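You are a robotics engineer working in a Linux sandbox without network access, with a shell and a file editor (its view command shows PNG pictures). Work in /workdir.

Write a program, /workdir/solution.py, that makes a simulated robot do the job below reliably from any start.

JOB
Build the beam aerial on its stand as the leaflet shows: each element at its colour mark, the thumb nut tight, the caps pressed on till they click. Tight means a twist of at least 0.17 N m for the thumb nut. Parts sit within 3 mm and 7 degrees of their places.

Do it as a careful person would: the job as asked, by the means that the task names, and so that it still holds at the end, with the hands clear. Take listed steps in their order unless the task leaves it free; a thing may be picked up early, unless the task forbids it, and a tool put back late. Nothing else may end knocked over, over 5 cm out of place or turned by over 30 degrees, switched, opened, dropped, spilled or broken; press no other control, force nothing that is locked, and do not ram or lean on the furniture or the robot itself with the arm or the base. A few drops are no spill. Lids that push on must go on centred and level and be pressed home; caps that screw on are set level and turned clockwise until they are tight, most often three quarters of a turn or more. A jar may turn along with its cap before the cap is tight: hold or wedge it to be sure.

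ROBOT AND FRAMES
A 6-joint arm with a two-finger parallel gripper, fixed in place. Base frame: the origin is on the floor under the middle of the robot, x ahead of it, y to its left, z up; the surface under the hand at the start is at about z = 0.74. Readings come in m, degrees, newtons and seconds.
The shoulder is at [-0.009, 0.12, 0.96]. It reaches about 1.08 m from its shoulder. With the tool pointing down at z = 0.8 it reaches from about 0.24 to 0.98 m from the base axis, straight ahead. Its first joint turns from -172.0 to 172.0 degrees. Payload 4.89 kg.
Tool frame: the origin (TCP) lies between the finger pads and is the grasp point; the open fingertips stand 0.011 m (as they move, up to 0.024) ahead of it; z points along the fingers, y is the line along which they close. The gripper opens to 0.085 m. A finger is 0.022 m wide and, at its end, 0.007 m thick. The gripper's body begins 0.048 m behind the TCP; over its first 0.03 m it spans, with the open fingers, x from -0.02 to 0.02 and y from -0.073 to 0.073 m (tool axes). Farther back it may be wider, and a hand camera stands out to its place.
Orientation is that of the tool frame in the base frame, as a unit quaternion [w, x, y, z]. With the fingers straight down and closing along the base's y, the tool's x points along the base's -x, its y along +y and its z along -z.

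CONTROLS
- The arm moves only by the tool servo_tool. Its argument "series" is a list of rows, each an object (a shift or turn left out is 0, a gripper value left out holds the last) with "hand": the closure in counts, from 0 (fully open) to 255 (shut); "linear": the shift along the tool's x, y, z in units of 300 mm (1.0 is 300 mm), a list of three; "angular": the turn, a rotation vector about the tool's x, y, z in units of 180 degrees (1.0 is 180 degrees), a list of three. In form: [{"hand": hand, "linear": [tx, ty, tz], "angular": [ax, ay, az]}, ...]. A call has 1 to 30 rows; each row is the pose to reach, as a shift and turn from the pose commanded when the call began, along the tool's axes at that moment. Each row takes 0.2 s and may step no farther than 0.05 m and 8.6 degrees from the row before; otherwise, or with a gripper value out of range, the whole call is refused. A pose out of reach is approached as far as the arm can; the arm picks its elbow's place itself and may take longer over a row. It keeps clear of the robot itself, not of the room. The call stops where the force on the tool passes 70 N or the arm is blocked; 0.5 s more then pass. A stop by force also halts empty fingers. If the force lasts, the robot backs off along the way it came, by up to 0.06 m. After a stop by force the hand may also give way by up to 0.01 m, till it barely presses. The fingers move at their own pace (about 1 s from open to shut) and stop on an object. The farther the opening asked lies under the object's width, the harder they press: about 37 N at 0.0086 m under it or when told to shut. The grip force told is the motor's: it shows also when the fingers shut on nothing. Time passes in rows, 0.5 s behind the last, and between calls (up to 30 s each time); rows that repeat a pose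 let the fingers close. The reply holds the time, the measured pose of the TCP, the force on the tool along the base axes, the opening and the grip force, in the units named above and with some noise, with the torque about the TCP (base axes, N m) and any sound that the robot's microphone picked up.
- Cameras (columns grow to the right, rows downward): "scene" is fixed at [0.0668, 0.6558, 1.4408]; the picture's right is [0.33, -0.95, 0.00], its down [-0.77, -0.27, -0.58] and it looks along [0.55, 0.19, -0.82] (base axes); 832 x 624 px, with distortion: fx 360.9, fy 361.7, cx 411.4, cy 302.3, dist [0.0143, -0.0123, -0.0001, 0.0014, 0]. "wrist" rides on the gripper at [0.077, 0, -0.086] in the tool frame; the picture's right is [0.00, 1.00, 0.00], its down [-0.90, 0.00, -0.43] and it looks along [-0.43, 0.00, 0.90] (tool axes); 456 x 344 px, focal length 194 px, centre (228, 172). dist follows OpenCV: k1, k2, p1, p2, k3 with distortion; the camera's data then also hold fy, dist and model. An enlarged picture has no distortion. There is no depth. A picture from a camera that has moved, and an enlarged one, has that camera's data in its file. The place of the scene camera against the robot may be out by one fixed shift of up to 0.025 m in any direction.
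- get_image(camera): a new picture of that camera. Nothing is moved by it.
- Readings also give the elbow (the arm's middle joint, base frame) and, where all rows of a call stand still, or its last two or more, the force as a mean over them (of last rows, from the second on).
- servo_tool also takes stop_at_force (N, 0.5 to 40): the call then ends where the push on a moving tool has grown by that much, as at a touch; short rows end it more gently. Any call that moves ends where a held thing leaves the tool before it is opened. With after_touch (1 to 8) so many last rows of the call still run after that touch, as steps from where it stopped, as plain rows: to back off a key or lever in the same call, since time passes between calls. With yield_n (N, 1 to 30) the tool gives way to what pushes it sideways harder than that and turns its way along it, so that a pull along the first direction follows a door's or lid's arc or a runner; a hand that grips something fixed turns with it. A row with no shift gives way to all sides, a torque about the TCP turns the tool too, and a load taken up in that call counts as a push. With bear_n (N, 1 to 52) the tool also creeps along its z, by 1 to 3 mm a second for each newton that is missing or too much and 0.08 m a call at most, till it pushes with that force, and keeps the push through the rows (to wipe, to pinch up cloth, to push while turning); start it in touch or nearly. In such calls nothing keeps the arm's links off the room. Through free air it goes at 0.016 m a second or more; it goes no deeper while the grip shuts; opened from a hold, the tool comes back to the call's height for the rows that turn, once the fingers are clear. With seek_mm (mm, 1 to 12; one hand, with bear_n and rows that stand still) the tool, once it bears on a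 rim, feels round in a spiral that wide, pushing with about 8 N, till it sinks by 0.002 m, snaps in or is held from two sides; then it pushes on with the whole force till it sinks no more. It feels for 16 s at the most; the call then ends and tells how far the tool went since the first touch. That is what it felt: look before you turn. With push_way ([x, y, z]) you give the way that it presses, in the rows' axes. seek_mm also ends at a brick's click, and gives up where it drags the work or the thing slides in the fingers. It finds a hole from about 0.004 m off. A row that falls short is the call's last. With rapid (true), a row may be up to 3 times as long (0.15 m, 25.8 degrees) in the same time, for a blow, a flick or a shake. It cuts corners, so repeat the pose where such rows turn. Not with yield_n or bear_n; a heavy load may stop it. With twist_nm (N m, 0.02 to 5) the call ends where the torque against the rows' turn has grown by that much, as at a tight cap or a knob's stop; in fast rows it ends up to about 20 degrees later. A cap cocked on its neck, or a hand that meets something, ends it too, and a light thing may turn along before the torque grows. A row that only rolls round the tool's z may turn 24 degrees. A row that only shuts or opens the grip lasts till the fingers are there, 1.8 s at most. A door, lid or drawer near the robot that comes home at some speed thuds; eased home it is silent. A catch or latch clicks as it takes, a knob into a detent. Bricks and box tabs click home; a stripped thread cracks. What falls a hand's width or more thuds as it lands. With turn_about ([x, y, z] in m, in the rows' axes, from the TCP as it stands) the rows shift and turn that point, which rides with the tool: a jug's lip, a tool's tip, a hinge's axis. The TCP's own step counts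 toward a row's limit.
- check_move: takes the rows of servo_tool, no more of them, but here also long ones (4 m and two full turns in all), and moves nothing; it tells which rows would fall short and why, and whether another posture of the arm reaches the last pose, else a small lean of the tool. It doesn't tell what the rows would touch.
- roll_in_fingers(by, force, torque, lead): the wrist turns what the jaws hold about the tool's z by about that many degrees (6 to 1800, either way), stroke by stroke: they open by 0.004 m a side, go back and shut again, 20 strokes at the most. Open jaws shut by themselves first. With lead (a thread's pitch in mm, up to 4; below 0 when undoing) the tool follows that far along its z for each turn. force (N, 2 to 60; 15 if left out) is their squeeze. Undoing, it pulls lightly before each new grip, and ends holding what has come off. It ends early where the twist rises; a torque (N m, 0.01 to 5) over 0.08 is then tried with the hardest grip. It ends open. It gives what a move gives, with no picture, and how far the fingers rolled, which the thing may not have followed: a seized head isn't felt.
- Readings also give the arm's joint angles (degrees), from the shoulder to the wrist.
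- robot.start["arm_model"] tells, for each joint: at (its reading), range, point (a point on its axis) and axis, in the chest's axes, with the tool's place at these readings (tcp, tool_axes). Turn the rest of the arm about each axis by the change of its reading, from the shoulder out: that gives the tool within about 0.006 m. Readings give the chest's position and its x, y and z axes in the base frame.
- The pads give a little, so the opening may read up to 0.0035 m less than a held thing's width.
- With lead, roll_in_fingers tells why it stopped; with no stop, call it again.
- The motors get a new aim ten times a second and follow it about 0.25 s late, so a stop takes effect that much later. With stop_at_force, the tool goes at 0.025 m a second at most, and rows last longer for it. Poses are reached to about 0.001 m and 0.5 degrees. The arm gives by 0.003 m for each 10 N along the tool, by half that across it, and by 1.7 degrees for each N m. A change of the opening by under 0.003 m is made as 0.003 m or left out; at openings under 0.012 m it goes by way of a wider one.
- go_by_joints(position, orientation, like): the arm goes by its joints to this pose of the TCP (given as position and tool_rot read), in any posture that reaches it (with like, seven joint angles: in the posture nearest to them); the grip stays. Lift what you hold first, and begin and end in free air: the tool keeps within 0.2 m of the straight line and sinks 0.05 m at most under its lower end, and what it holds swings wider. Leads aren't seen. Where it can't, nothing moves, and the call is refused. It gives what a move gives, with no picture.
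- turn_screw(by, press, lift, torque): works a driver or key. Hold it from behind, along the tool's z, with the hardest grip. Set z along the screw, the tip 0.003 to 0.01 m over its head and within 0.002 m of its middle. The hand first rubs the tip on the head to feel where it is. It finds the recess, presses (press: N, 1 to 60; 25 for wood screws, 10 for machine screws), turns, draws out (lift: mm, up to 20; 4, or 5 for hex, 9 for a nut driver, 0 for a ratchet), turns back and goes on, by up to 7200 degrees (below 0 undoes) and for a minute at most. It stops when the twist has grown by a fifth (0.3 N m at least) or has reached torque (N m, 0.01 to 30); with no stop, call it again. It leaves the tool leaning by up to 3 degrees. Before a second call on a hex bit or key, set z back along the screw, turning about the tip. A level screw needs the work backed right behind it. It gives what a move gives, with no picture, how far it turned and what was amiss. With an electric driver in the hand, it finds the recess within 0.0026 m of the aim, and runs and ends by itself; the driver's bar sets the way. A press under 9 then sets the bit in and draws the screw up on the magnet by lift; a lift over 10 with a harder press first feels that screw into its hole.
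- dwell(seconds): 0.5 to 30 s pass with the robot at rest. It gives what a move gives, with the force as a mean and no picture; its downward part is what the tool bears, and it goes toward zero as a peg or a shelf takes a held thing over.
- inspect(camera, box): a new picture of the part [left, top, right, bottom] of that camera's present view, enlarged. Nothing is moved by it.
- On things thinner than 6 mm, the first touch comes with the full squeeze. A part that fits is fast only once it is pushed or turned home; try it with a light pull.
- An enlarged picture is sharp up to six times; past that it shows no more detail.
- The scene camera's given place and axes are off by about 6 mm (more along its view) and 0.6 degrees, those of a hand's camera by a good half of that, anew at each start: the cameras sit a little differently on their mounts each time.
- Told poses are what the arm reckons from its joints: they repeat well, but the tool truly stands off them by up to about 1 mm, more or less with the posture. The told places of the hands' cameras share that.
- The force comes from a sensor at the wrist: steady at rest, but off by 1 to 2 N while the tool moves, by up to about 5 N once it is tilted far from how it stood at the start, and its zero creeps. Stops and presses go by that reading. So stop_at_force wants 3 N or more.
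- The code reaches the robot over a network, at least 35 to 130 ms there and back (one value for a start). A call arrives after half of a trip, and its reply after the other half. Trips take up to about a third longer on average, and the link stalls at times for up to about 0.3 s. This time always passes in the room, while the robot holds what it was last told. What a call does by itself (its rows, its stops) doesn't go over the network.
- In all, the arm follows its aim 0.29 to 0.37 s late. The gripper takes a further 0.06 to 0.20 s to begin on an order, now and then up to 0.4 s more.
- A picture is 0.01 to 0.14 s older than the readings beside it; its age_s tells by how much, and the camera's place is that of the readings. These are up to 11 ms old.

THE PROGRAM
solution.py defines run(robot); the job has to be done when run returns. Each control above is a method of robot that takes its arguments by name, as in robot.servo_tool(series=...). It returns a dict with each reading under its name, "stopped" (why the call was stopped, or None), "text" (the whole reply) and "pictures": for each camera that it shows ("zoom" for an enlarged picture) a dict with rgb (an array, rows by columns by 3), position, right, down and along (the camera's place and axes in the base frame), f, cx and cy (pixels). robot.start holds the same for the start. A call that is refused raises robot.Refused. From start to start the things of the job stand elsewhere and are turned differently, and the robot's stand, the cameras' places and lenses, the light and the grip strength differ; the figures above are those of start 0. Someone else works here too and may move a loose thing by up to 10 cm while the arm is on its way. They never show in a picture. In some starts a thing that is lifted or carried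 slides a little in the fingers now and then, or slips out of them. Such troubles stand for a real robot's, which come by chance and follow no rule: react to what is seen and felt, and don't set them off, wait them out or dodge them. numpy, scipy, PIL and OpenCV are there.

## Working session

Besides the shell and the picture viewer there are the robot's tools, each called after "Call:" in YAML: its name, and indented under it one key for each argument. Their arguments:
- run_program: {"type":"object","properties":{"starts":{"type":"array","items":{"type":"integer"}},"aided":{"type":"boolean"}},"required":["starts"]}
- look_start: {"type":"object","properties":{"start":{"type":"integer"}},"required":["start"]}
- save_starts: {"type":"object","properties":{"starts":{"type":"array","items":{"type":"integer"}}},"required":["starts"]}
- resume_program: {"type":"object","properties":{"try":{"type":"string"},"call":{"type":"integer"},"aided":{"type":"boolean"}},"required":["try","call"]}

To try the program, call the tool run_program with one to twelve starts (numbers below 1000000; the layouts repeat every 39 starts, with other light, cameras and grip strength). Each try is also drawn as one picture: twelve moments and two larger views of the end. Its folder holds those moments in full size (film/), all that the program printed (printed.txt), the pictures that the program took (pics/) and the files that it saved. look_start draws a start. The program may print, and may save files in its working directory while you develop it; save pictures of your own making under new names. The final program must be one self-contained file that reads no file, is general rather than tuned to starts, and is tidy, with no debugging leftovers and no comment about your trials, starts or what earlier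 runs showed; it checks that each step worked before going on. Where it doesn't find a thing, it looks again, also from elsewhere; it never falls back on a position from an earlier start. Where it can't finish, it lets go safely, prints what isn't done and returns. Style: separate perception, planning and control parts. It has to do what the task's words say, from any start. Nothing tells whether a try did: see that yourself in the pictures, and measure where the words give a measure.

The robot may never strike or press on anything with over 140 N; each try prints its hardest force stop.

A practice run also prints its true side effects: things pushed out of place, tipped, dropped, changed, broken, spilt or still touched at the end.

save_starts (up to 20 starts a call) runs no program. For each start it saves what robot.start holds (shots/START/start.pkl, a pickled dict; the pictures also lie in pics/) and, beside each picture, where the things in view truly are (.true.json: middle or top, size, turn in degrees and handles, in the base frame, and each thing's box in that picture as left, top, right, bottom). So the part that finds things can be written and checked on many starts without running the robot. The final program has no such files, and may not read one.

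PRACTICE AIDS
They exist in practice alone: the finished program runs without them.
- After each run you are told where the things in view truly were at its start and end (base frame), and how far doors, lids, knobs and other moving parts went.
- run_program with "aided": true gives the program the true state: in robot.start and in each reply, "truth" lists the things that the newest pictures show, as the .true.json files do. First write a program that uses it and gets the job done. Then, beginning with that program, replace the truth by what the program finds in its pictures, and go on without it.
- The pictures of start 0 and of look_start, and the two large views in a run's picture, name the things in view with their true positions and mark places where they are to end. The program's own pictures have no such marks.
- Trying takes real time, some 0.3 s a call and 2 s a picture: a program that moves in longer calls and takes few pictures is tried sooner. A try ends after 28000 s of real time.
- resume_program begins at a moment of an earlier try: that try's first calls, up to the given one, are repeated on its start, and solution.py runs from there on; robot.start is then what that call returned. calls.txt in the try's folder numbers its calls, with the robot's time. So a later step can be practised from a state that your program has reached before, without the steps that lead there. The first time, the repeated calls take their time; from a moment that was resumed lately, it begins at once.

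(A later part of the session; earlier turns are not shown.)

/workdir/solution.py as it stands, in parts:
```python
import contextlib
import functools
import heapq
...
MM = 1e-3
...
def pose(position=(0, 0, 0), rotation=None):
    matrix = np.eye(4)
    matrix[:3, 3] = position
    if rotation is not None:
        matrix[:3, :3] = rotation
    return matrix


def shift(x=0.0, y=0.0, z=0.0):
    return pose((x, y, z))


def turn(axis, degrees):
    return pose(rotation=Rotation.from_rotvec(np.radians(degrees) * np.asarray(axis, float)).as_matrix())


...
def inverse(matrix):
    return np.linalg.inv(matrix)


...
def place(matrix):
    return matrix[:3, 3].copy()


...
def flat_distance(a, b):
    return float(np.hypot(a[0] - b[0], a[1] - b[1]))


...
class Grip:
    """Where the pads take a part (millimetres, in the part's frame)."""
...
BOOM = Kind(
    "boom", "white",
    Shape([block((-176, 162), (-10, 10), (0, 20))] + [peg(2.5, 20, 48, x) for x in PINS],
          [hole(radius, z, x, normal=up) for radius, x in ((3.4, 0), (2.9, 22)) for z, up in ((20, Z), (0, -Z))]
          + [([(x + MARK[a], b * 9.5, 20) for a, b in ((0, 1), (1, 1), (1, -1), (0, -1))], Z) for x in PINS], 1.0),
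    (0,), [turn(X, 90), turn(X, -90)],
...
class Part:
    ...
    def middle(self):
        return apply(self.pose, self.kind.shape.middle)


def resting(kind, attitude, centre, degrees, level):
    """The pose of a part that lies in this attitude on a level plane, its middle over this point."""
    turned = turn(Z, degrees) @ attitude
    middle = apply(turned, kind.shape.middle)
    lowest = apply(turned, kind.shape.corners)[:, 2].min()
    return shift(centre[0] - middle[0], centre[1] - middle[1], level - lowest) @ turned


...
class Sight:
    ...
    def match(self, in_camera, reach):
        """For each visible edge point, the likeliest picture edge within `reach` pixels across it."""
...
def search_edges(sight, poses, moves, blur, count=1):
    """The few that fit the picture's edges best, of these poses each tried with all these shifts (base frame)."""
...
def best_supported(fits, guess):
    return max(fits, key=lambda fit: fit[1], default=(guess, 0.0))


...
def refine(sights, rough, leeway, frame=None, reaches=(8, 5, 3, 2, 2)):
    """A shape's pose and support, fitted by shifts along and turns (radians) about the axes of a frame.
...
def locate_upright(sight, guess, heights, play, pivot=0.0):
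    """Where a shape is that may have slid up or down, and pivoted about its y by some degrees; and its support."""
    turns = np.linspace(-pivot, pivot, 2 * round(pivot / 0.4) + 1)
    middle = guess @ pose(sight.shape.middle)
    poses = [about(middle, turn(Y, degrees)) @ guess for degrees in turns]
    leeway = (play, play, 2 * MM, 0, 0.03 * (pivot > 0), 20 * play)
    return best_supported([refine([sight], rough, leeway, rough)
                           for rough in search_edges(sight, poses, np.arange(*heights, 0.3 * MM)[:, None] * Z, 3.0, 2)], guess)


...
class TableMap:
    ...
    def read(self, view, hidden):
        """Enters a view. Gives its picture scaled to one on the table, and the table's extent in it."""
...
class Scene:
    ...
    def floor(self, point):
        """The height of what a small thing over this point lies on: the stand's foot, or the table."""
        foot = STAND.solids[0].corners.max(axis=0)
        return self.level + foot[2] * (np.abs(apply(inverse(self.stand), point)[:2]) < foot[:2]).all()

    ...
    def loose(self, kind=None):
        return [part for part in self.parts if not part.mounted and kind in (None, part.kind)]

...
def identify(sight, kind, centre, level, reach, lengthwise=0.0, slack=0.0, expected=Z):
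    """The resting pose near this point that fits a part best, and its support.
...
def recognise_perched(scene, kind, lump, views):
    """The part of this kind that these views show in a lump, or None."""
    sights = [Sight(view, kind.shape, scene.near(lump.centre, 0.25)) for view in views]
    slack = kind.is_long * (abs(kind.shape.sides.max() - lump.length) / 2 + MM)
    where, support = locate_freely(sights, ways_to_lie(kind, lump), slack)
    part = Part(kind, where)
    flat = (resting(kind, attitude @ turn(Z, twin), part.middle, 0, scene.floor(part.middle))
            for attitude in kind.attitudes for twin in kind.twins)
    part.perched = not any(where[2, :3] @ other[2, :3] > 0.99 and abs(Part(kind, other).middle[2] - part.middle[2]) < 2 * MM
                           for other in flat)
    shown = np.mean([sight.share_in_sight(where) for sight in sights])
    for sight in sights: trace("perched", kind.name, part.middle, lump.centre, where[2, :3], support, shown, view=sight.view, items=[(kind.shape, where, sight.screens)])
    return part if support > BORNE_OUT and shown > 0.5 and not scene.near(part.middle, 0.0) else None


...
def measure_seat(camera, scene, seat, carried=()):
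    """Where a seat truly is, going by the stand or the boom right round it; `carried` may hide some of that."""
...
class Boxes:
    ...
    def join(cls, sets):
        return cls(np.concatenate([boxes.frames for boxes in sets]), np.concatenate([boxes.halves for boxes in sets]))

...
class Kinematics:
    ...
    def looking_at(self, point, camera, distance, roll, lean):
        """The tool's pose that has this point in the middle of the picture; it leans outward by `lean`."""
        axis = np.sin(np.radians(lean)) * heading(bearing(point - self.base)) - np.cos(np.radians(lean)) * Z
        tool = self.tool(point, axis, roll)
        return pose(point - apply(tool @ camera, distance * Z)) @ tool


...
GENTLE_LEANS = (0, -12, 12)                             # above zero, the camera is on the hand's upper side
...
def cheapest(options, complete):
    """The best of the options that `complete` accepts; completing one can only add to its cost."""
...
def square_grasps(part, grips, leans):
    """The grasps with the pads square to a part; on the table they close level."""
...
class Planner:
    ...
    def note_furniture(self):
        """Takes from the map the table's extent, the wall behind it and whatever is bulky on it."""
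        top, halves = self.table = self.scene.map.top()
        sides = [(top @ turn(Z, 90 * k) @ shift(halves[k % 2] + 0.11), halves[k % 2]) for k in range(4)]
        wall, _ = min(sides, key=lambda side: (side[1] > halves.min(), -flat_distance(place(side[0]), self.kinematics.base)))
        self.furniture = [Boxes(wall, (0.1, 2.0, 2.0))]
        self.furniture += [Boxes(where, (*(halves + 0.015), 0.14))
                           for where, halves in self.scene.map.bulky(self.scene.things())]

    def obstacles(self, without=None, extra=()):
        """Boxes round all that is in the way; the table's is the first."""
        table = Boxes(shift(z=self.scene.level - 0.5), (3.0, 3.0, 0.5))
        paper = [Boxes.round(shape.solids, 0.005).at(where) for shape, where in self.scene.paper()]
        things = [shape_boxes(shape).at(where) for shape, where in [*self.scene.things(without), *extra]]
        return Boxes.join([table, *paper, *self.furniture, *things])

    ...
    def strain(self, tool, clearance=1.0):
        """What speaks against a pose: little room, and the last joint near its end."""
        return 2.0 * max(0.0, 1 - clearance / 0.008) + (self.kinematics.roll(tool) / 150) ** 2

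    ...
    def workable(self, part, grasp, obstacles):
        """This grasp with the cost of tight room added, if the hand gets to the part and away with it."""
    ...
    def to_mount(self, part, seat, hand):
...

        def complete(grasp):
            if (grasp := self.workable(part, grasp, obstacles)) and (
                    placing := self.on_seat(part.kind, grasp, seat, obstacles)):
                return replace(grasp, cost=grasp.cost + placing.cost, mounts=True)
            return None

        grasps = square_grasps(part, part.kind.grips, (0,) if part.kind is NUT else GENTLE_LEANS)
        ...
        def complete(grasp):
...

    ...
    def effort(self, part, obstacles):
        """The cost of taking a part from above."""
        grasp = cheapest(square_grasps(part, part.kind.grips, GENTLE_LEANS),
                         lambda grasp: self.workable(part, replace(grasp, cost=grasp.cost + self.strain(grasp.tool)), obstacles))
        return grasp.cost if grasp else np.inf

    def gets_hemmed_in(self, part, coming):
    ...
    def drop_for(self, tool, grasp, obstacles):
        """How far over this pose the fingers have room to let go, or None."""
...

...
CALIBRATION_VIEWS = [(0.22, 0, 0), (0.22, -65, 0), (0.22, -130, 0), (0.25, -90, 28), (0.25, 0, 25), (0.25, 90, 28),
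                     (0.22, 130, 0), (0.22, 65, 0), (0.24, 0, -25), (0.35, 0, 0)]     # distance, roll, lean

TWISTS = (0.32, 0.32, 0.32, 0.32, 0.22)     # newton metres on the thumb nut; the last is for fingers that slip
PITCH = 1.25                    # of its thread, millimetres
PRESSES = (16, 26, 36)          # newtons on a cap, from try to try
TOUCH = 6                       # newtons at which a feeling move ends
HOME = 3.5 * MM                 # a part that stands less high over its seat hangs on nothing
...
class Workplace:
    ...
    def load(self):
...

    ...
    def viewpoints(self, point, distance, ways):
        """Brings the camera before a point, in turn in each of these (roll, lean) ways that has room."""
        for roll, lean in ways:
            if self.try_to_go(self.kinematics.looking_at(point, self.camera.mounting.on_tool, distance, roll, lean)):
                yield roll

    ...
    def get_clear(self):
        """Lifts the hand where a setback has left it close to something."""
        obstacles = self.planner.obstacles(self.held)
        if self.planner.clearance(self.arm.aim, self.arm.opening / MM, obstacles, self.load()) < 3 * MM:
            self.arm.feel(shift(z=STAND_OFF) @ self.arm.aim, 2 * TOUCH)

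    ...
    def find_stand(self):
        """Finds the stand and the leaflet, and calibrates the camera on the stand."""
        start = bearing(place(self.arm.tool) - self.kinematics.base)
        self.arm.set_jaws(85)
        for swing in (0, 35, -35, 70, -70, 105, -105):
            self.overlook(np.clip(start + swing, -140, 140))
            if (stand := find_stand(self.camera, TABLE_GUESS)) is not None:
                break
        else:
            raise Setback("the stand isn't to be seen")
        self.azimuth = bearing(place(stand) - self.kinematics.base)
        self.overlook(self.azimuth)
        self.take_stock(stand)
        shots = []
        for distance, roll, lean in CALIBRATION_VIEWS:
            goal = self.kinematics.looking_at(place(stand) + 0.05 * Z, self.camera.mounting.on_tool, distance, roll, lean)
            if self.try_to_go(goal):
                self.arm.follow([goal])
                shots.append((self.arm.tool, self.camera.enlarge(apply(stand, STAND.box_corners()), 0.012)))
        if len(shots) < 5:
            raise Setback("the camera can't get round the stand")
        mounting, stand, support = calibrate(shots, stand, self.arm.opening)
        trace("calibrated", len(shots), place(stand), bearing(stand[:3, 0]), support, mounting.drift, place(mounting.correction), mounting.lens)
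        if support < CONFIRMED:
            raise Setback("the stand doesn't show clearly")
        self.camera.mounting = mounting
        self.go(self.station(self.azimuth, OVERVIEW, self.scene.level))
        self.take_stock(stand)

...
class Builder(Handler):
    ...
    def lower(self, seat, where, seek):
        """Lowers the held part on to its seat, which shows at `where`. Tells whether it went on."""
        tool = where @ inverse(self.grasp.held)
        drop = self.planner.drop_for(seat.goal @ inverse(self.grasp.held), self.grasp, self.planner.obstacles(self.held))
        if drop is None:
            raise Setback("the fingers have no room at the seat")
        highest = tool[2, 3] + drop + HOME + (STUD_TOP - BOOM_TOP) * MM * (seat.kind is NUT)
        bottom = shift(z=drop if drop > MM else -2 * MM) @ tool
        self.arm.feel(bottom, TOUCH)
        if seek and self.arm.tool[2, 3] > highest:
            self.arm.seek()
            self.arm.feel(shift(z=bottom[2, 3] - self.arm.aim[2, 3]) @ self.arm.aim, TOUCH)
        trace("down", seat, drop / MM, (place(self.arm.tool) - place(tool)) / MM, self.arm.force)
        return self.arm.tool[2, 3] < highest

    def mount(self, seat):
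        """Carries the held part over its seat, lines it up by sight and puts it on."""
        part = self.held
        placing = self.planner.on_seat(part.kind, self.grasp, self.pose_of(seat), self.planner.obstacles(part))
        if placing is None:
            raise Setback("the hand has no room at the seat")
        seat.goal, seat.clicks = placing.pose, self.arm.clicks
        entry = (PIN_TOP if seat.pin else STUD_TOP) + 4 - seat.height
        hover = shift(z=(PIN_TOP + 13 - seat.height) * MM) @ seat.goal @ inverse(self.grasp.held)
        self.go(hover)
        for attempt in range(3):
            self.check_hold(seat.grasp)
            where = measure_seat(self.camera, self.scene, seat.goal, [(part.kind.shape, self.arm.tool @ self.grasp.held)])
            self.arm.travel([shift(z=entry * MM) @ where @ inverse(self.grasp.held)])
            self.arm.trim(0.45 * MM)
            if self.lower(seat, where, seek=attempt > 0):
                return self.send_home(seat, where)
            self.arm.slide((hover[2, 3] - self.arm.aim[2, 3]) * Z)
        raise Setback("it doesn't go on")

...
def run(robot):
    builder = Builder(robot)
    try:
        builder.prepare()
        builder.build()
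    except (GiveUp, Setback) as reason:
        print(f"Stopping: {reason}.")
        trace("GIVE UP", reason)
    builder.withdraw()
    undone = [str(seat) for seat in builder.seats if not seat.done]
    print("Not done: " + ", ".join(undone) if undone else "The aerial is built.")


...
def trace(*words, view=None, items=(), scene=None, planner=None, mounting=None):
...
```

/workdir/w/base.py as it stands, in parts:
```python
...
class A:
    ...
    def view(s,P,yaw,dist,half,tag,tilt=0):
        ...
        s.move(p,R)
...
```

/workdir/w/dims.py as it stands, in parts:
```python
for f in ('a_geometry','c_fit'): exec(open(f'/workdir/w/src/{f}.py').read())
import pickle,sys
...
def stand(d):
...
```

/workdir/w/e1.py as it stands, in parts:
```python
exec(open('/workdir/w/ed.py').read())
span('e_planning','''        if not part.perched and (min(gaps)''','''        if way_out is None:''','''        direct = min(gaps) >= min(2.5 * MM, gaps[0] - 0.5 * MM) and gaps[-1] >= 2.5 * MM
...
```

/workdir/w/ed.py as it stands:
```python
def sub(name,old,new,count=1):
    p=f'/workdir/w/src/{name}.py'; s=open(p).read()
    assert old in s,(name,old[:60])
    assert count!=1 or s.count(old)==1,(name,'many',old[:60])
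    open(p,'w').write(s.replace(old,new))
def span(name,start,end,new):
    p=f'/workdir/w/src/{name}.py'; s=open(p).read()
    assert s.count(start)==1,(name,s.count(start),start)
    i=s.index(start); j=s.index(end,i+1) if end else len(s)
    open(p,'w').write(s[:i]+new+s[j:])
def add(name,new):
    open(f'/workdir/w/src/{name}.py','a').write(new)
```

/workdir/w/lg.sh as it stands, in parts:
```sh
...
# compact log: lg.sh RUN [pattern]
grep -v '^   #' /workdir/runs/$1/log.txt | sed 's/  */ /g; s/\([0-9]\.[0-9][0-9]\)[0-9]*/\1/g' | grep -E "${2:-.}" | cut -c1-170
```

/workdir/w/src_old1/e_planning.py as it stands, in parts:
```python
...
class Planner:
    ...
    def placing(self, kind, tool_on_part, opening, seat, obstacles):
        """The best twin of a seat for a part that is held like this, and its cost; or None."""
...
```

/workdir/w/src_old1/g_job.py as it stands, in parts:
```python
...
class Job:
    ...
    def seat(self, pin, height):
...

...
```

```bash
cd /workdir; for s in 8 9 10; do echo "start $s snaps: $(grep -c 'heard: snap' runs/027_start$s/log.txt)"; grep -E "rolled|stop_at_force': (3|26|36)\}" runs/027_start$s/log.txt | sed 's/  */ /g' | cut -c1-330; done; awk 'length>120 && !/trace\(/ {print FILENAME": "FNR": "$0}' w/src/*.py
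```

```text
start 8 snaps: 5
 #190 t=369.2 roll_in_fingers 0 {'by': 400, 'force': 25, 'torque': 0.32, 'lead': 1.25} h= p=[0.491, 0.4495, 0.8561] f=[-0.6, 0.4, 0.2] tq=[-0.06, -0.06, 0.0] op=0.0375 g=0.0 fingers rolled: 400.0 | strokes: 4
 #200 t=447.3 roll_in_fingers 0 {'by': 1800, 'force': 25, 'torque': 0.32, 'lead': 1.25} h= p=[0.4915, 0.4497, 0.8544] f=[0.2, 0.3, 0.1] tq=[-0.06, 0.03, 0.0] op=0.0375 g=0.0 fingers rolled: 1050.0 | strokes: 7
rolled 1050.000 [ 0.4352 -0.2627 2.9545] 
 #202 t=518.8 roll_in_fingers 0 {'by': 1800, 'force': 25, 'torque': 0.32, 'lead': 1.25} h= p=[0.4916, 0.4495, 0.8516] f=[-0.1, 0.1, 0.7] tq=[-0.03, 0.0, 0.01] op=0.0372 g=0.1 fingers rolled: 743.0 | strokes: 7 | stopped: the twist at the wrist rose to the torque asked for
rolled 743.000 [ 0.5352 -0.4627 0.1545] the twist at the wrist rose to the torque asked for
 #522 t=1056.6 servo_tool 3 {'stop_at_force': 3} h= p=[0.3851, 0.5549, 0.8711] f=[0.0, 0.8, 0.9] tq=[-0.1, 0.01, 0.0] op=0.0175 g=32.1 stopped in row 3: the force on the tool changed by as much as was asked; the commanded pose now lies on the row's line, as far along as the tool got
 #535 t=1073.6 servo_tool 6 {'stop_at_force': 26} h= p=[0.3853, 0.5552, 0.8686] f=[-2.9, -7.2, 23.6] tq=[-0.21, 0.05, -0.02] op=0.0175 g=33.1 heard: snap
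 #557 t=1109.1 servo_tool 3 {'stop_at_force': 3} h= p=[0.4314, 0.5096, 0.8708] f=[0.0, 0.7, 1.4] tq=[-0.14, 0.02, 0.0] op=0.0165 g=33.2 stopped in row 2: the force on the tool changed by as much as was asked; the commanded pose now lies on the row's line, as far along as the tool got
 #573 t=1129.9 servo_tool 6 {'stop_at_force': 26} h= p=[0.4316, 0.5098, 0.8687] f=[-3.4, -3.0, 25.0] tq=[-0.23, 0.17, -0.01] op=0.0165 g=33.1 heard: snap
 #591 t=1160.1 servo_tool 4 {'stop_at_force': 3} h= p=[0.4614, 0.479, 0.8714] f=[0.4, 0.8, 2.0] tq=[-0.13, 0.02, 0.01] op=0.0165 g=32.4 stopped in row 3: the force on the tool changed by as much as was asked; the commanded pose now lies on the row's line, as far along as the tool got
 #601 t=1173.2 servo_tool 6 {'stop_at_force': 26} h= p=[0.4615, 0.479, 0.8682] f=[-3.3, -5.6, 24.8] tq=[-0.21, 0.11, 0.02] op=0.0165 g=33.0 heard: snap
 #626 t=1212.3 servo_tool 3 {'stop_at_force': 3} h= p=[0.5257, 0.4158, 0.8713] f=[-0.4, 0.6, 0.9] tq=[-0.1, -0.03, 0.0] op=0.0173 g=33.1 stopped in row 3: the force on the tool changed by as much as was asked; the commanded pose now lies on the row's line, as far along as the tool got
 #636 t=1225.8 servo_tool 6 {'stop_at_force': 26} h= p=[0.526, 0.4161, 0.8677] f=[-0.4, -4.4, 22.9] tq=[-0.07, 0.07, -0.03] op=0.0168 g=32.6 heard: snap
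 #659 t=1261.9 servo_tool 3 {'stop_at_force': 3} h= p=[0.583, 0.353, 0.8709] f=[0.7, 0.0, 1.4] tq=[-0.04, 0.05, 0.0] op=0.0175 g=33.2 stopped in row 3: the force on the tool changed by as much as was asked; the commanded pose now lies on the row's line, as far along as the tool got
 #673 t=1280.4 servo_tool 6 {'stop_at_force': 26} h= p=[0.5831, 0.3531, 0.8685] f=[-3.5, -3.0, 22.4] tq=[0.02, 0.19, 0.04] op=0.0175 g=32.4 heard: snap
start 9 snaps: 5
 #202 t=423.1 roll_in_fingers 0 {'by': 400, 'force': 25, 'torque': 0.32, 'lead': 1.25} h= p=[0.3498, 0.5903, 0.8563] f=[-0.5, 0.1, 0.4] tq=[-0.02, -0.08, 0.01] op=0.0371 g=0.1 fingers rolled: 400.0 | strokes: 4
 #212 t=502.2 roll_in_fingers 0 {'by': 1800, 'force': 25, 'torque': 0.32, 'lead': 1.25} h= p=[0.3498, 0.5903, 0.8532] f=[-0.5, 0.3, 0.2] tq=[-0.05, -0.07, 0.02] op=0.0358 g=0.0 fingers rolled: 1040.0 | strokes: 7
rolled 1040.000 [0.199 0.1974 2.4547] 
 #214 t=577.4 roll_in_fingers 0 {'by': 1800, 'force': 25, 'torque': 0.32, 'lead': 1.25} h= p=[0.3496, 0.5904, 0.8484] f=[-0.9, -0.2, 0.2] tq=[0.02, -0.14, 0.02] op=0.0349 g=0.2 fingers rolled: 857.0 | strokes: 7 | stopped: the twist at the wrist rose to the torque asked for
rolled 857.000 [-0.001 0.2974 -2.3453] the twist at the wrist rose to the torque asked for
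 #530 t=1116.6 servo_tool 4 {'stop_at_force': 3} h= p=[0.2421, 0.6955, 0.8702] f=[-0.7, -0.1, 1.5] tq=[0.03, -0.13, 0.03] op=0.0176 g=44.1 stopped in row 3: the force on the tool changed by as much as was asked; the commanded pose now lies on the row's line, as far along as the tool got
 #540 t=1130.4 servo_tool 6 {'stop_at_force': 26} h= p=[0.2427, 0.6954, 0.8676] f=[-2.5, -4.7, 20.8] tq=[-0.13, -0.05, 0.02] op=0.0176 g=43.7 heard: snap
 #563 t=1167.1 servo_tool 4 {'stop_at_force': 3} h= p=[0.2888, 0.65, 0.8706] f=[-0.4, 0.3, 1.7] tq=[-0.04, -0.11, 0.03] op=0.0166 g=43.8 stopped in row 3: the force on the tool changed by as much as was asked; the commanded pose now lies on the row's line, as far along as the tool got
 #585 t=1202.2 servo_tool 4 {'stop_at_force': 3} h= p=[0.3197, 0.6207, 0.8702] f=[-0.3, 0.0, 1.4] tq=[0.01, -0.07, 0.03] op=0.0173 g=43.4 stopped in row 3: the force on the tool changed by as much as was asked; the commanded pose now lies on the row's line, as far along as the tool got
 #595 t=1215.9 servo_tool 6 {'stop_at_force': 26} h= p=[0.3196, 0.6196, 0.8675] f=[-3.3, -5.0, 22.0] tq=[-0.07, 0.03, 0.04] op=0.0173 g=44.8 heard: snap
 #618 t=1252.3 servo_tool 4 {'stop_at_force': 3} h= p=[0.3839, 0.557, 0.8702] f=[0.2, -0.1, 1.8] tq=[0.04, -0.02, 0.03] op=0.0163 g=43.5 stopped in row 3: the force on the tool changed by as much as was asked; the commanded pose now lies on the row's line, as far along as the tool got
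 #649 t=1304.1 servo_tool 3 {'stop_at_force': 3} h= p=[0.4452, 0.4956, 0.8698] f=[0.0, 0.7, 1.5] tq=[-0.03, -0.12, 0.03] op=0.0173 g=43.6 stopped in row 3: the force on the tool changed by as much as was asked; the commanded pose now lies on the row's line, as far along as the tool got
 #660 t=1319.2 servo_tool 6 {'stop_at_force': 26} h= p=[0.4458, 0.4961, 0.8677] f=[-4.2, -3.5, 24.9] tq=[-0.13, 0.09, 0.05] op=0.0173 g=44.1 heard: snap
start 10 snaps: 5
 #185 t=404.2 roll_in_fingers 0 {'by': 400, 'force': 25, 'torque': 0.32, 'lead': 1.25} h= p=[0.4567, 0.5548, 0.8542] f=[0.6, 0.3, 0.2] tq=[-0.05, 0.08, 0.02] op=0.0352 g=0.0 fingers rolled: 400.0 | strokes: 4
 #194 t=482.1 roll_in_fingers 0 {'by': 1800, 'force': 25, 'torque': 0.32, 'lead': 1.25} h= p=[0.4567, 0.5551, 0.8544] f=[0.3, 0.0, 0.0] tq=[-0.01, 0.04, 0.01] op=0.0352 g=0.1 fingers rolled: 1050.0 | strokes: 7
rolled 1050.000 [-0.4701 0.0262 2.7951] 
 #196 t=554.8 roll_in_fingers 0 {'by': 1800, 'force': 25, 'torque': 0.32, 'lead': 1.25} h= p=[0.4565, 0.5547, 0.8525] f=[0.8, 0.2, 0.1] tq=[-0.03, 0.12, 0.0] op=0.0352 g=0.0 fingers rolled: 721.0 | strokes: 7 | stopped: the twist at the wrist rose to the torque asked for
rolled 721.000 [-0.6701 -0.3738 0.8951] the twist at the wrist rose to the torque asked for
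 #505 t=1099.1 servo_tool 4 {'stop_at_force': 3} h= p=[0.3507, 0.6617, 0.8717] f=[0.6, 0.8, 1.4] tq=[-0.1, 0.1, 0.02] op=0.0168 g=36.7 stopped in row 3: the force on the tool changed by as much as was asked; the commanded pose now lies on the row's line, as far along as the tool got
 #515 t=1113.0 servo_tool 6 {'stop_at_force': 26} h= p=[0.351, 0.662, 0.8685] f=[-2.8, -1.2, 22.4] tq=[-0.15, 0.2, 0.04] op=0.0168 g=37.3 heard: snap
 #539 t=1152.3 servo_tool 4 {'stop_at_force': 3} h= p=[0.3971, 0.6161, 0.8717] f=[1.0, 0.6, 1.7] tq=[-0.06, 0.13, 0.01] op=0.0172 g=36.8 stopped in row 3: the force on the tool changed by as much as was asked; the commanded pose now lies on the row's line, as far along as the tool got
 #550 t=1167.5 servo_tool 6 {'stop_at_force': 26} h= p=[0.3969, 0.616, 0.8691] f=[-2.2, -3.9, 23.4] tq=[-0.17, 0.22, 0.04] op=0.0172 g=37.1 heard: snap
 #574 t=1206.3 servo_tool 3 {'stop_at_force': 3} h= p=[0.4275, 0.5853, 0.8707] f=[1.2, 0.8, 1.3] tq=[-0.1, 0.15, 0.02] op=0.0176 g=36.6 stopped in row 3: the force on the tool changed by as much as was asked; the commanded pose now lies on the row's line, as far along as the tool got
 #585 t=1221.2 servo_tool 6 {'stop_at_force': 26} h= p=[0.427, 0.5854, 0.8687] f=[-2.6, -3.6, 21.2] tq=[-0.21, 0.26, 0.02] op=0.0176 g=36.6 heard: snap
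 #610 t=1260.5 servo_tool 2 {'stop_at_force': 3} h= p=[0.4899, 0.5211, 0.8703] f=[0.9, 1.1, 2.1] tq=[-0.14, 0.07, 0.01] op=0.0176 g=36.9 stopped in row 2: the force on the tool changed by as much as was asked; the commanded pose now lies on the row's line, as far along as the tool got
 #621 t=1275.6 servo_tool 6 {'stop_at_force': 26} h= p=[0.4908, 0.5221, 0.8692] f=[-3.7, -2.9, 23.8] tq=[-0.2, 0.17, 0.04] op=0.0172 g=36.8 heard: snap
 #647 t=1316.4 servo_tool 4 {'stop_at_force': 3} h= p=[0.5524, 0.4599, 0.8707] f=[0.7, 0.9, 1.7] tq=[-0.12, 0.08, 0.02] op=0.0168 g=36.8 stopped in row 3: the force on the tool changed by as much as was asked; the commanded pose now lies on the row's line, as far along as the tool got
 #663 t=1338.2 servo_tool 6 {'stop_at_force': 26} h= p=[0.5518, 0.46, 0.8687] f=[-3.7, -2.4, 22.0] tq=[-0.13, 0.22, 0.02] op=0.0164 g=36.9 heard: snap
w/src/c_fit.py: 276:                            for rough in search_edges(sight, poses, np.arange(*heights, 0.3 * MM)[:, None] * Z, 3.0, 2)], guess)
w/src/d_survey.py: 328:     return sorted((lump for lump in found if 0.3 * size < lump.length < 1.3 * size + 0.08), key=lambda lump: -lump.votes)
w/src/d_survey.py: 359:     part.perched = not any(where[2, :3] @ other[2, :3] > 0.99 and abs(Part(kind, other).middle[2] - part.middle[2]) < 2 * MM
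w/src/d_survey.py: 381:         found = identify(sight, part.kind, part.middle, scene.floor(part.middle), reach, lengthwise, expected=part.pose[:3, 2])
w/src/d_survey.py: 397:     where, support = locate_upright(sight, sight.view.tool @ held, (-7 * MM, 5 * MM), 0.15 * MM, 3 * (part.kind is BOOM))
w/src/e_planning.py: 223:         for centre, grip in ((middle, Grip(width, (), 0, 5)), (np.r_[middle[:2], top - 3 * MM], Grip(width, (), 0, 2.5, 3))):
w/src/e_planning.py: 262:         wall, _ = min(sides, key=lambda side: (side[1] > halves.min(), -flat_distance(place(side[0]), self.kinematics.base)))
w/src/e_planning.py: 404:                          lambda grasp: self.workable(part, replace(grasp, cost=grasp.cost + self.strain(grasp.tool)), obstacles))
w/src/g_job.py: 73:         path = self.planner.path(self.arm.aim, goal, self.arm.opening / MM, self.planner.obstacles(self.held), self.load())
w/src/g_job.py: 121:             goal = self.kinematics.looking_at(place(stand) + 0.05 * Z, self.camera.mounting.on_tool, distance, roll, lean)
w/src/g_job.py: 308:         drop = self.planner.drop_for(seat.goal @ inverse(self.grasp.held), self.grasp, self.planner.obstacles(self.held))
w/src/g_job.py: 332:             where = measure_seat(self.camera, self.scene, seat.goal, [(part.kind.shape, self.arm.tool @ self.grasp.held)])
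w/src/g_job.py: 413:         parts = sorted(self.scene.loose(seat.kind), key=lambda part: (not part.is_upright, flat_distance(part.middle, place(self.scene.stand))))
```

```bash
cd /workdir; cat > /tmp/e.py <<'EOF'
exec(open('/workdir/w/ed.py').read())
sub('c_fit','''    return best_supported([refine([sight], rough, leeway, rough)
                           for rough in search_edges(sight, poses, np.arange(*heights, 0.3 * MM)[:, None] * Z, 3.0, 2)], guess)
''','''    found = search_edges(sight, poses, np.arange(*heights, 0.3 * MM)[:, None] * Z, 3.0, 2)
    return best_supported([refine([sight], rough, leeway, rough) for rough in found], guess)
''')
sub('d_survey','''    return sorted((lump for lump in found if 0.3 * size < lump.length < 1.3 * size + 0.08), key=lambda lump: -lump.votes)
''','''    found = [lump for lump in found if 0.3 * size < lump.length < 1.3 * size + 0.08]
    return sorted(found, key=lambda lump: -lump.votes)
''')
sub('d_survey','''    flat = (resting(kind, attitude @ turn(Z, twin), part.middle, 0, scene.floor(part.middle))
            for attitude in kind.attitudes for twin in kind.twins)
    part.perched = not any(where[2, :3] @ other[2, :3] > 0.99 and abs(Part(kind, other).middle[2] - part.middle[2]) < 2 * MM
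                           for other in flat)
''','''    lying_flat = (Part(kind, resting(kind, attitude @ turn(Z, twin), part.middle, 0, scene.floor(part.middle)))
                  for attitude in kind.attitudes for twin in kind.twins)
    part.perched = not any(where[2, :3] @ other.pose[2, :3] > 0.99 and abs(other.middle[2] - part.middle[2]) < 2 * MM
                           for other in lying_flat)
''')
sub('d_survey','''        found = identify(sight, part.kind, part.middle, scene.floor(part.middle), reach, lengthwise, expected=part.pose[:3, 2])
''','''        found = identify(sight, part.kind, part.middle, scene.floor(part.middle), reach, lengthwise,
                         expected=part.pose[:3, 2])
''')
sub('d_survey','''    where, support = locate_upright(sight, sight.view.tool @ held, (-7 * MM, 5 * MM), 0.15 * MM, 3 * (part.kind is BOOM))
''','''    pivot = 3 if part.kind is BOOM else 0
    where, support = locate_upright(sight, sight.view.tool @ held, (-7 * MM, 5 * MM), 0.15 * MM, pivot)
''')
sub('e_planning','''        for centre, grip in ((middle, Grip(width, (), 0, 5)), (np.r_[middle[:2], top - 3 * MM], Grip(width, (), 0, 2.5, 3))):
''','''        by_middle = middle, Grip(width, (), 0, 5)
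        by_top = np.r_[middle[:2], top - 3 * MM], Grip(width, (), 0, 2.5, 3)
        for centre, grip in (by_middle, by_top):
''')
sub('e_planning','''        sides = [(top @ turn(Z, 90 * k) @ shift(halves[k % 2] + 0.11), halves[k % 2]) for k in range(4)]
        wall, _ = min(sides, key=lambda side: (side[1] > halves.min(), -flat_distance(place(side[0]), self.kinematics.base)))
''','''        long_sides = [top @ turn(Z, 90 * halves.argmin() + half) @ shift(halves.min() + 0.11) for half in (0, 180)]
        wall = max(long_sides, key=lambda side: flat_distance(place(side), self.kinematics.base))
''')
sub('e_planning','''        grasp = cheapest(square_grasps(part, part.kind.grips, GENTLE_LEANS),
                         lambda grasp: self.workable(part, replace(grasp, cost=grasp.cost + self.strain(grasp.tool)), obstacles))
        return grasp.cost if grasp else np.inf
''','''        def complete(grasp):
            return self.workable(part, replace(grasp, cost=grasp.cost + self.strain(grasp.tool)), obstacles)

        best = cheapest(square_grasps(part, part.kind.grips, GENTLE_LEANS), complete)
        return best.cost if best else np.inf
''')
sub('g_job','''        path = self.planner.path(self.arm.aim, goal, self.arm.opening / MM, self.planner.obstacles(self.held), self.load())
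''','''        obstacles = self.planner.obstacles(self.held)
        path = self.planner.path(self.arm.aim, goal, self.arm.opening / MM, obstacles, self.load())
''')
sub('g_job','''        shots = []
        for distance, roll, lean in CALIBRATION_VIEWS:
            goal = self.kinematics.looking_at(place(stand) + 0.05 * Z, self.camera.mounting.on_tool, distance, roll, lean)
''','''        shots, column = [], place(stand) + 0.05 * Z
        for distance, roll, lean in CALIBRATION_VIEWS:
            goal = self.kinematics.looking_at(column, self.camera.mounting.on_tool, distance, roll, lean)
''')
sub('g_job','''        tool = where @ inverse(self.grasp.held)
        drop = self.planner.drop_for(seat.goal @ inverse(self.grasp.held), self.grasp, self.planner.obstacles(self.held))
''','''        hand = inverse(self.grasp.held)
        tool = where @ hand
        drop = self.planner.drop_for(seat.goal @ hand, self.grasp, self.planner.obstacles(self.held))
''')
sub('g_job','''            where = measure_seat(self.camera, self.scene, seat.goal, [(part.kind.shape, self.arm.tool @ self.grasp.held)])
''','''            carried = part.kind.shape, self.arm.tool @ self.grasp.held
            where = measure_seat(self.camera, self.scene, seat.goal, [carried])
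''')
sub('g_job','''        parts = sorted(self.scene.loose(seat.kind), key=lambda part: (not part.is_upright, flat_distance(part.middle, place(self.scene.stand))))
''','''        def trouble(part):
            return not part.is_upright, flat_distance(part.middle, place(self.scene.stand))

        parts = sorted(self.scene.loose(seat.kind), key=trouble)
''')
sub('g_job','''        """Brings the camera before a point, in turn in each of these (roll, lean) ways that has room."""''','''        """Brings the camera before a point, in turn in each of these (roll, lean) ways that has room."""''')
EOF
python /tmp/e.py
cat > w/final.py <<'EOF'
# builds the final solution.py: the sources without the development traces
import ast, glob, re, sys
text = "".join(open(p).read() for p in sorted(glob.glob("/workdir/w/src/[a-z]_*.py")))
text = "".join(l for l in text.splitlines(True) if not re.match(r"\s*(for sight in sights: )?trace\(", l))
assert "trace(" not in text
open(sys.argv[1] if len(sys.argv) > 1 else "/workdir/solution.py", "w").write(text)
tree = ast.parse(text)
for n, l in enumerate(text.splitlines(), 1):
    if len(l) > 120 or l != l.rstrip(): print("line", n, len(l))
loads = [n.id for n in ast.walk(tree) if isinstance(n, ast.Name) and isinstance(n.ctx, ast.Load)]
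attrs = [n.attr for n in ast.walk(tree) if isinstance(n, ast.Attribute) and isinstance(n.ctx, ast.Load)]
for n in ast.walk(tree):
    if isinstance(n, (ast.FunctionDef, ast.ClassDef)) and n.name not in loads + attrs and not n.name.startswith("__"): print("unused def", n.name)
    if isinstance(n, ast.alias) and (n.asname or n.name) not in loads: print("unused import", n.name)
    if isinstance(n, ast.Attribute) and isinstance(n.ctx, ast.Store) and n.attr not in attrs: print("unused attr", n.attr)
    if isinstance(n, ast.FunctionDef):
        used = {m.id for m in ast.walk(n) if isinstance(m, ast.Name) and isinstance(m.ctx, ast.Load)}
        for m in ast.walk(n):
            if isinstance(m, ast.Name) and isinstance(m.ctx, ast.Store) and m.id not in used and m.id != "_": print("unused local", n.name, m.id)
        for a in n.args.args:
            if a.arg not in used and a.arg not in ("self", "cls"): print("unused arg", n.name, a.arg)
    if isinstance(n, ast.ClassDef):
        for m in n.body:
            if isinstance(m, ast.AnnAssign) and m.target.id not in attrs: print("unused field", n.name, m.target.id)
for n in tree.body:
    if isinstance(n, ast.Assign):
        for m in ast.walk(n.targets[0]):
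            if isinstance(m, ast.Name) and m.id not in loads: print("unused global", m.id)
print(len(text.splitlines()), "lines")
EOF
python w/final.py /tmp/final.py
```

```text
unused def run
2194 lines
```

```bash
cd /workdir; cat > /tmp/e.py <<'EOF'
exec(open('/workdir/w/ed.py').read())
sub('a_geometry','''import contextlib
''','''"""Builds the beam aerial on its stand: boom, thumb nut, saddles, elements at their colour marks, caps.

Perception fits the kit's shapes to pictures of the hand's camera, which it first calibrates on the stand.
Planning picks grasps, places and paths that keep clear of all that has been seen. Control moves the arm
and the jaws. The job, at the end of this file, fills one seat after another and checks each by touch and sight.
"""

import contextlib
''')
sub('g_job','''        seat.goal, seat.clicks = placing.pose, self.arm.clicks
''','''        seat.goal, seat.clicks, seat.presses = placing.pose, self.arm.clicks, 0
''')
sub('g_job','''    except (GiveUp, Setback) as reason:
        print(f"Stopping: {reason}.")
''','''    except Exception as reason:     # whatever the cause, the hand still has to let go safely
        print(f"Stopping: {reason}.")
''')
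sub('g_job','''TWISTS = (0.32, 0.32, 0.32, 0.32, 0.22)     # newton metres on the thumb nut; the last is for fingers that slip
''','''TWISTS = (0.32, 0.32, 0.32, 0.32, 0.22)     # newton metres on the thumb nut; the last is for fingers that slip
''')
sub('g_job','''PRESSES = (16, 26, 36)          # newtons on a cap, from try to try
''','''PRESSES = (16, 26, 36)          # newtons on a cap, one after the other till it clicks
''')
EOF
python /tmp/e.py; python w/final.py; python -m py_compile solution.py; grep -n -i -E "trial|start [0-9]|earlier|debug|todo|open\(|pickle|truth|import os" solution.py; tail -75 solution.py
```

```text
unused def run
2201 lines
526:    def misses(trial):
528:                for sight, where, (points, targets, normals, _) in zip(sights, poses_in_camera(trial), matches)]
581:    values, support = fit_edges(sights, lambda trial: [to_frame @ screw(trial) @ in_frame for to_frame in to_frames],
            if not part.parked and self.planner.gets_hemmed_in(part, coming):
                yield part

    # ---- the whole ----

    def study_boom(self):
        """Measures the boom as it is clamped, and gives each element the pin with its colour mark."""
        boom = self.scene.boom()
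        for _ in self.viewpoints(boom.middle, 0.26, TOP_VIEWS):
            where, self.marks = measure_boom(self.camera, self.scene)
            if self.marks:
                boom.pose = pose(place(boom.pose), where[:3, :3])
                for seat, colour in zip((seat for seat in self.seats if seat.height == ELEMENT_SEAT), self.marks):
                    seat.kind = ELEMENTS[colour]
                return
        raise Setback("the marks on the boom don't show")

    def advance(self, seat):
        """Takes the next step that this seat needs."""
        if self.held and self.arm.opening < 2 * MM:
            self.strike(self.held, place(self.arm.tool))
            self.held = None
        self.get_clear()
        if self.held:
            self.put_down(self.grasp)
        elif self.lost_at:
            self.look_round()
        elif seat.part:
            self.finish(seat)
        elif seat.kind is SADDLE and not self.marks:
            self.study_boom()
        elif not self.scene.loose(seat.kind):
            if seat.searches == MOST_SEARCHES:
                raise GiveUp(f"the {seat.kind.name} isn't to be found")
            seat.searches, self.scans = seat.searches + 1, []
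            self.search(seat.kind, STATIONS + MORE_STATIONS)
        elif not (seat.kind.is_long and any(self.relocate(part) for part in self.in_the_way())):
            self.fetch(seat)

    def fill(self, seat):
        for _ in range(MOST_STEPS):
            if seat.done:
                return
            try:
                self.advance(seat)
            except Setback as setback:
                print(f"{seat}: {setback}; trying again")
        if not seat.done:
            raise GiveUp(f"the {seat} took too many tries")

    def build(self):
        for seat in self.seats:
            self.fill(seat)

    def withdraw(self):
        """Puts down what is still held, and takes the hand up and away."""
        for _ in range(3 if self.planner else 0):
            with contextlib.suppress(Setback):
                self.get_clear()
                if self.held and self.arm.opening > 2 * MM:
                    self.put_down(self.grasp)
                self.held = None
                return self.go(self.station(self.azimuth, OVERVIEW, self.scene.level))


def run(robot):
    builder = Builder(robot)
    try:
        builder.prepare()
        builder.build()
    except Exception as reason:     # whatever the cause, the hand still has to let go safely
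        print(f"Stopping: {reason}.")
    builder.withdraw()
    undone = [str(seat) for seat in builder.seats if not seat.done]
    print("Not done: " + ", ".join(undone) if undone else "The aerial is built.")
```

```bash
cd /workdir; sed -i 's/\btrial\b/current/g' w/src/c_fit.py; python w/final.py; python -m py_compile solution.py; cp solution.py w/final_v1.py
```

```text
line 581 121
unused def run
2201 lines
```

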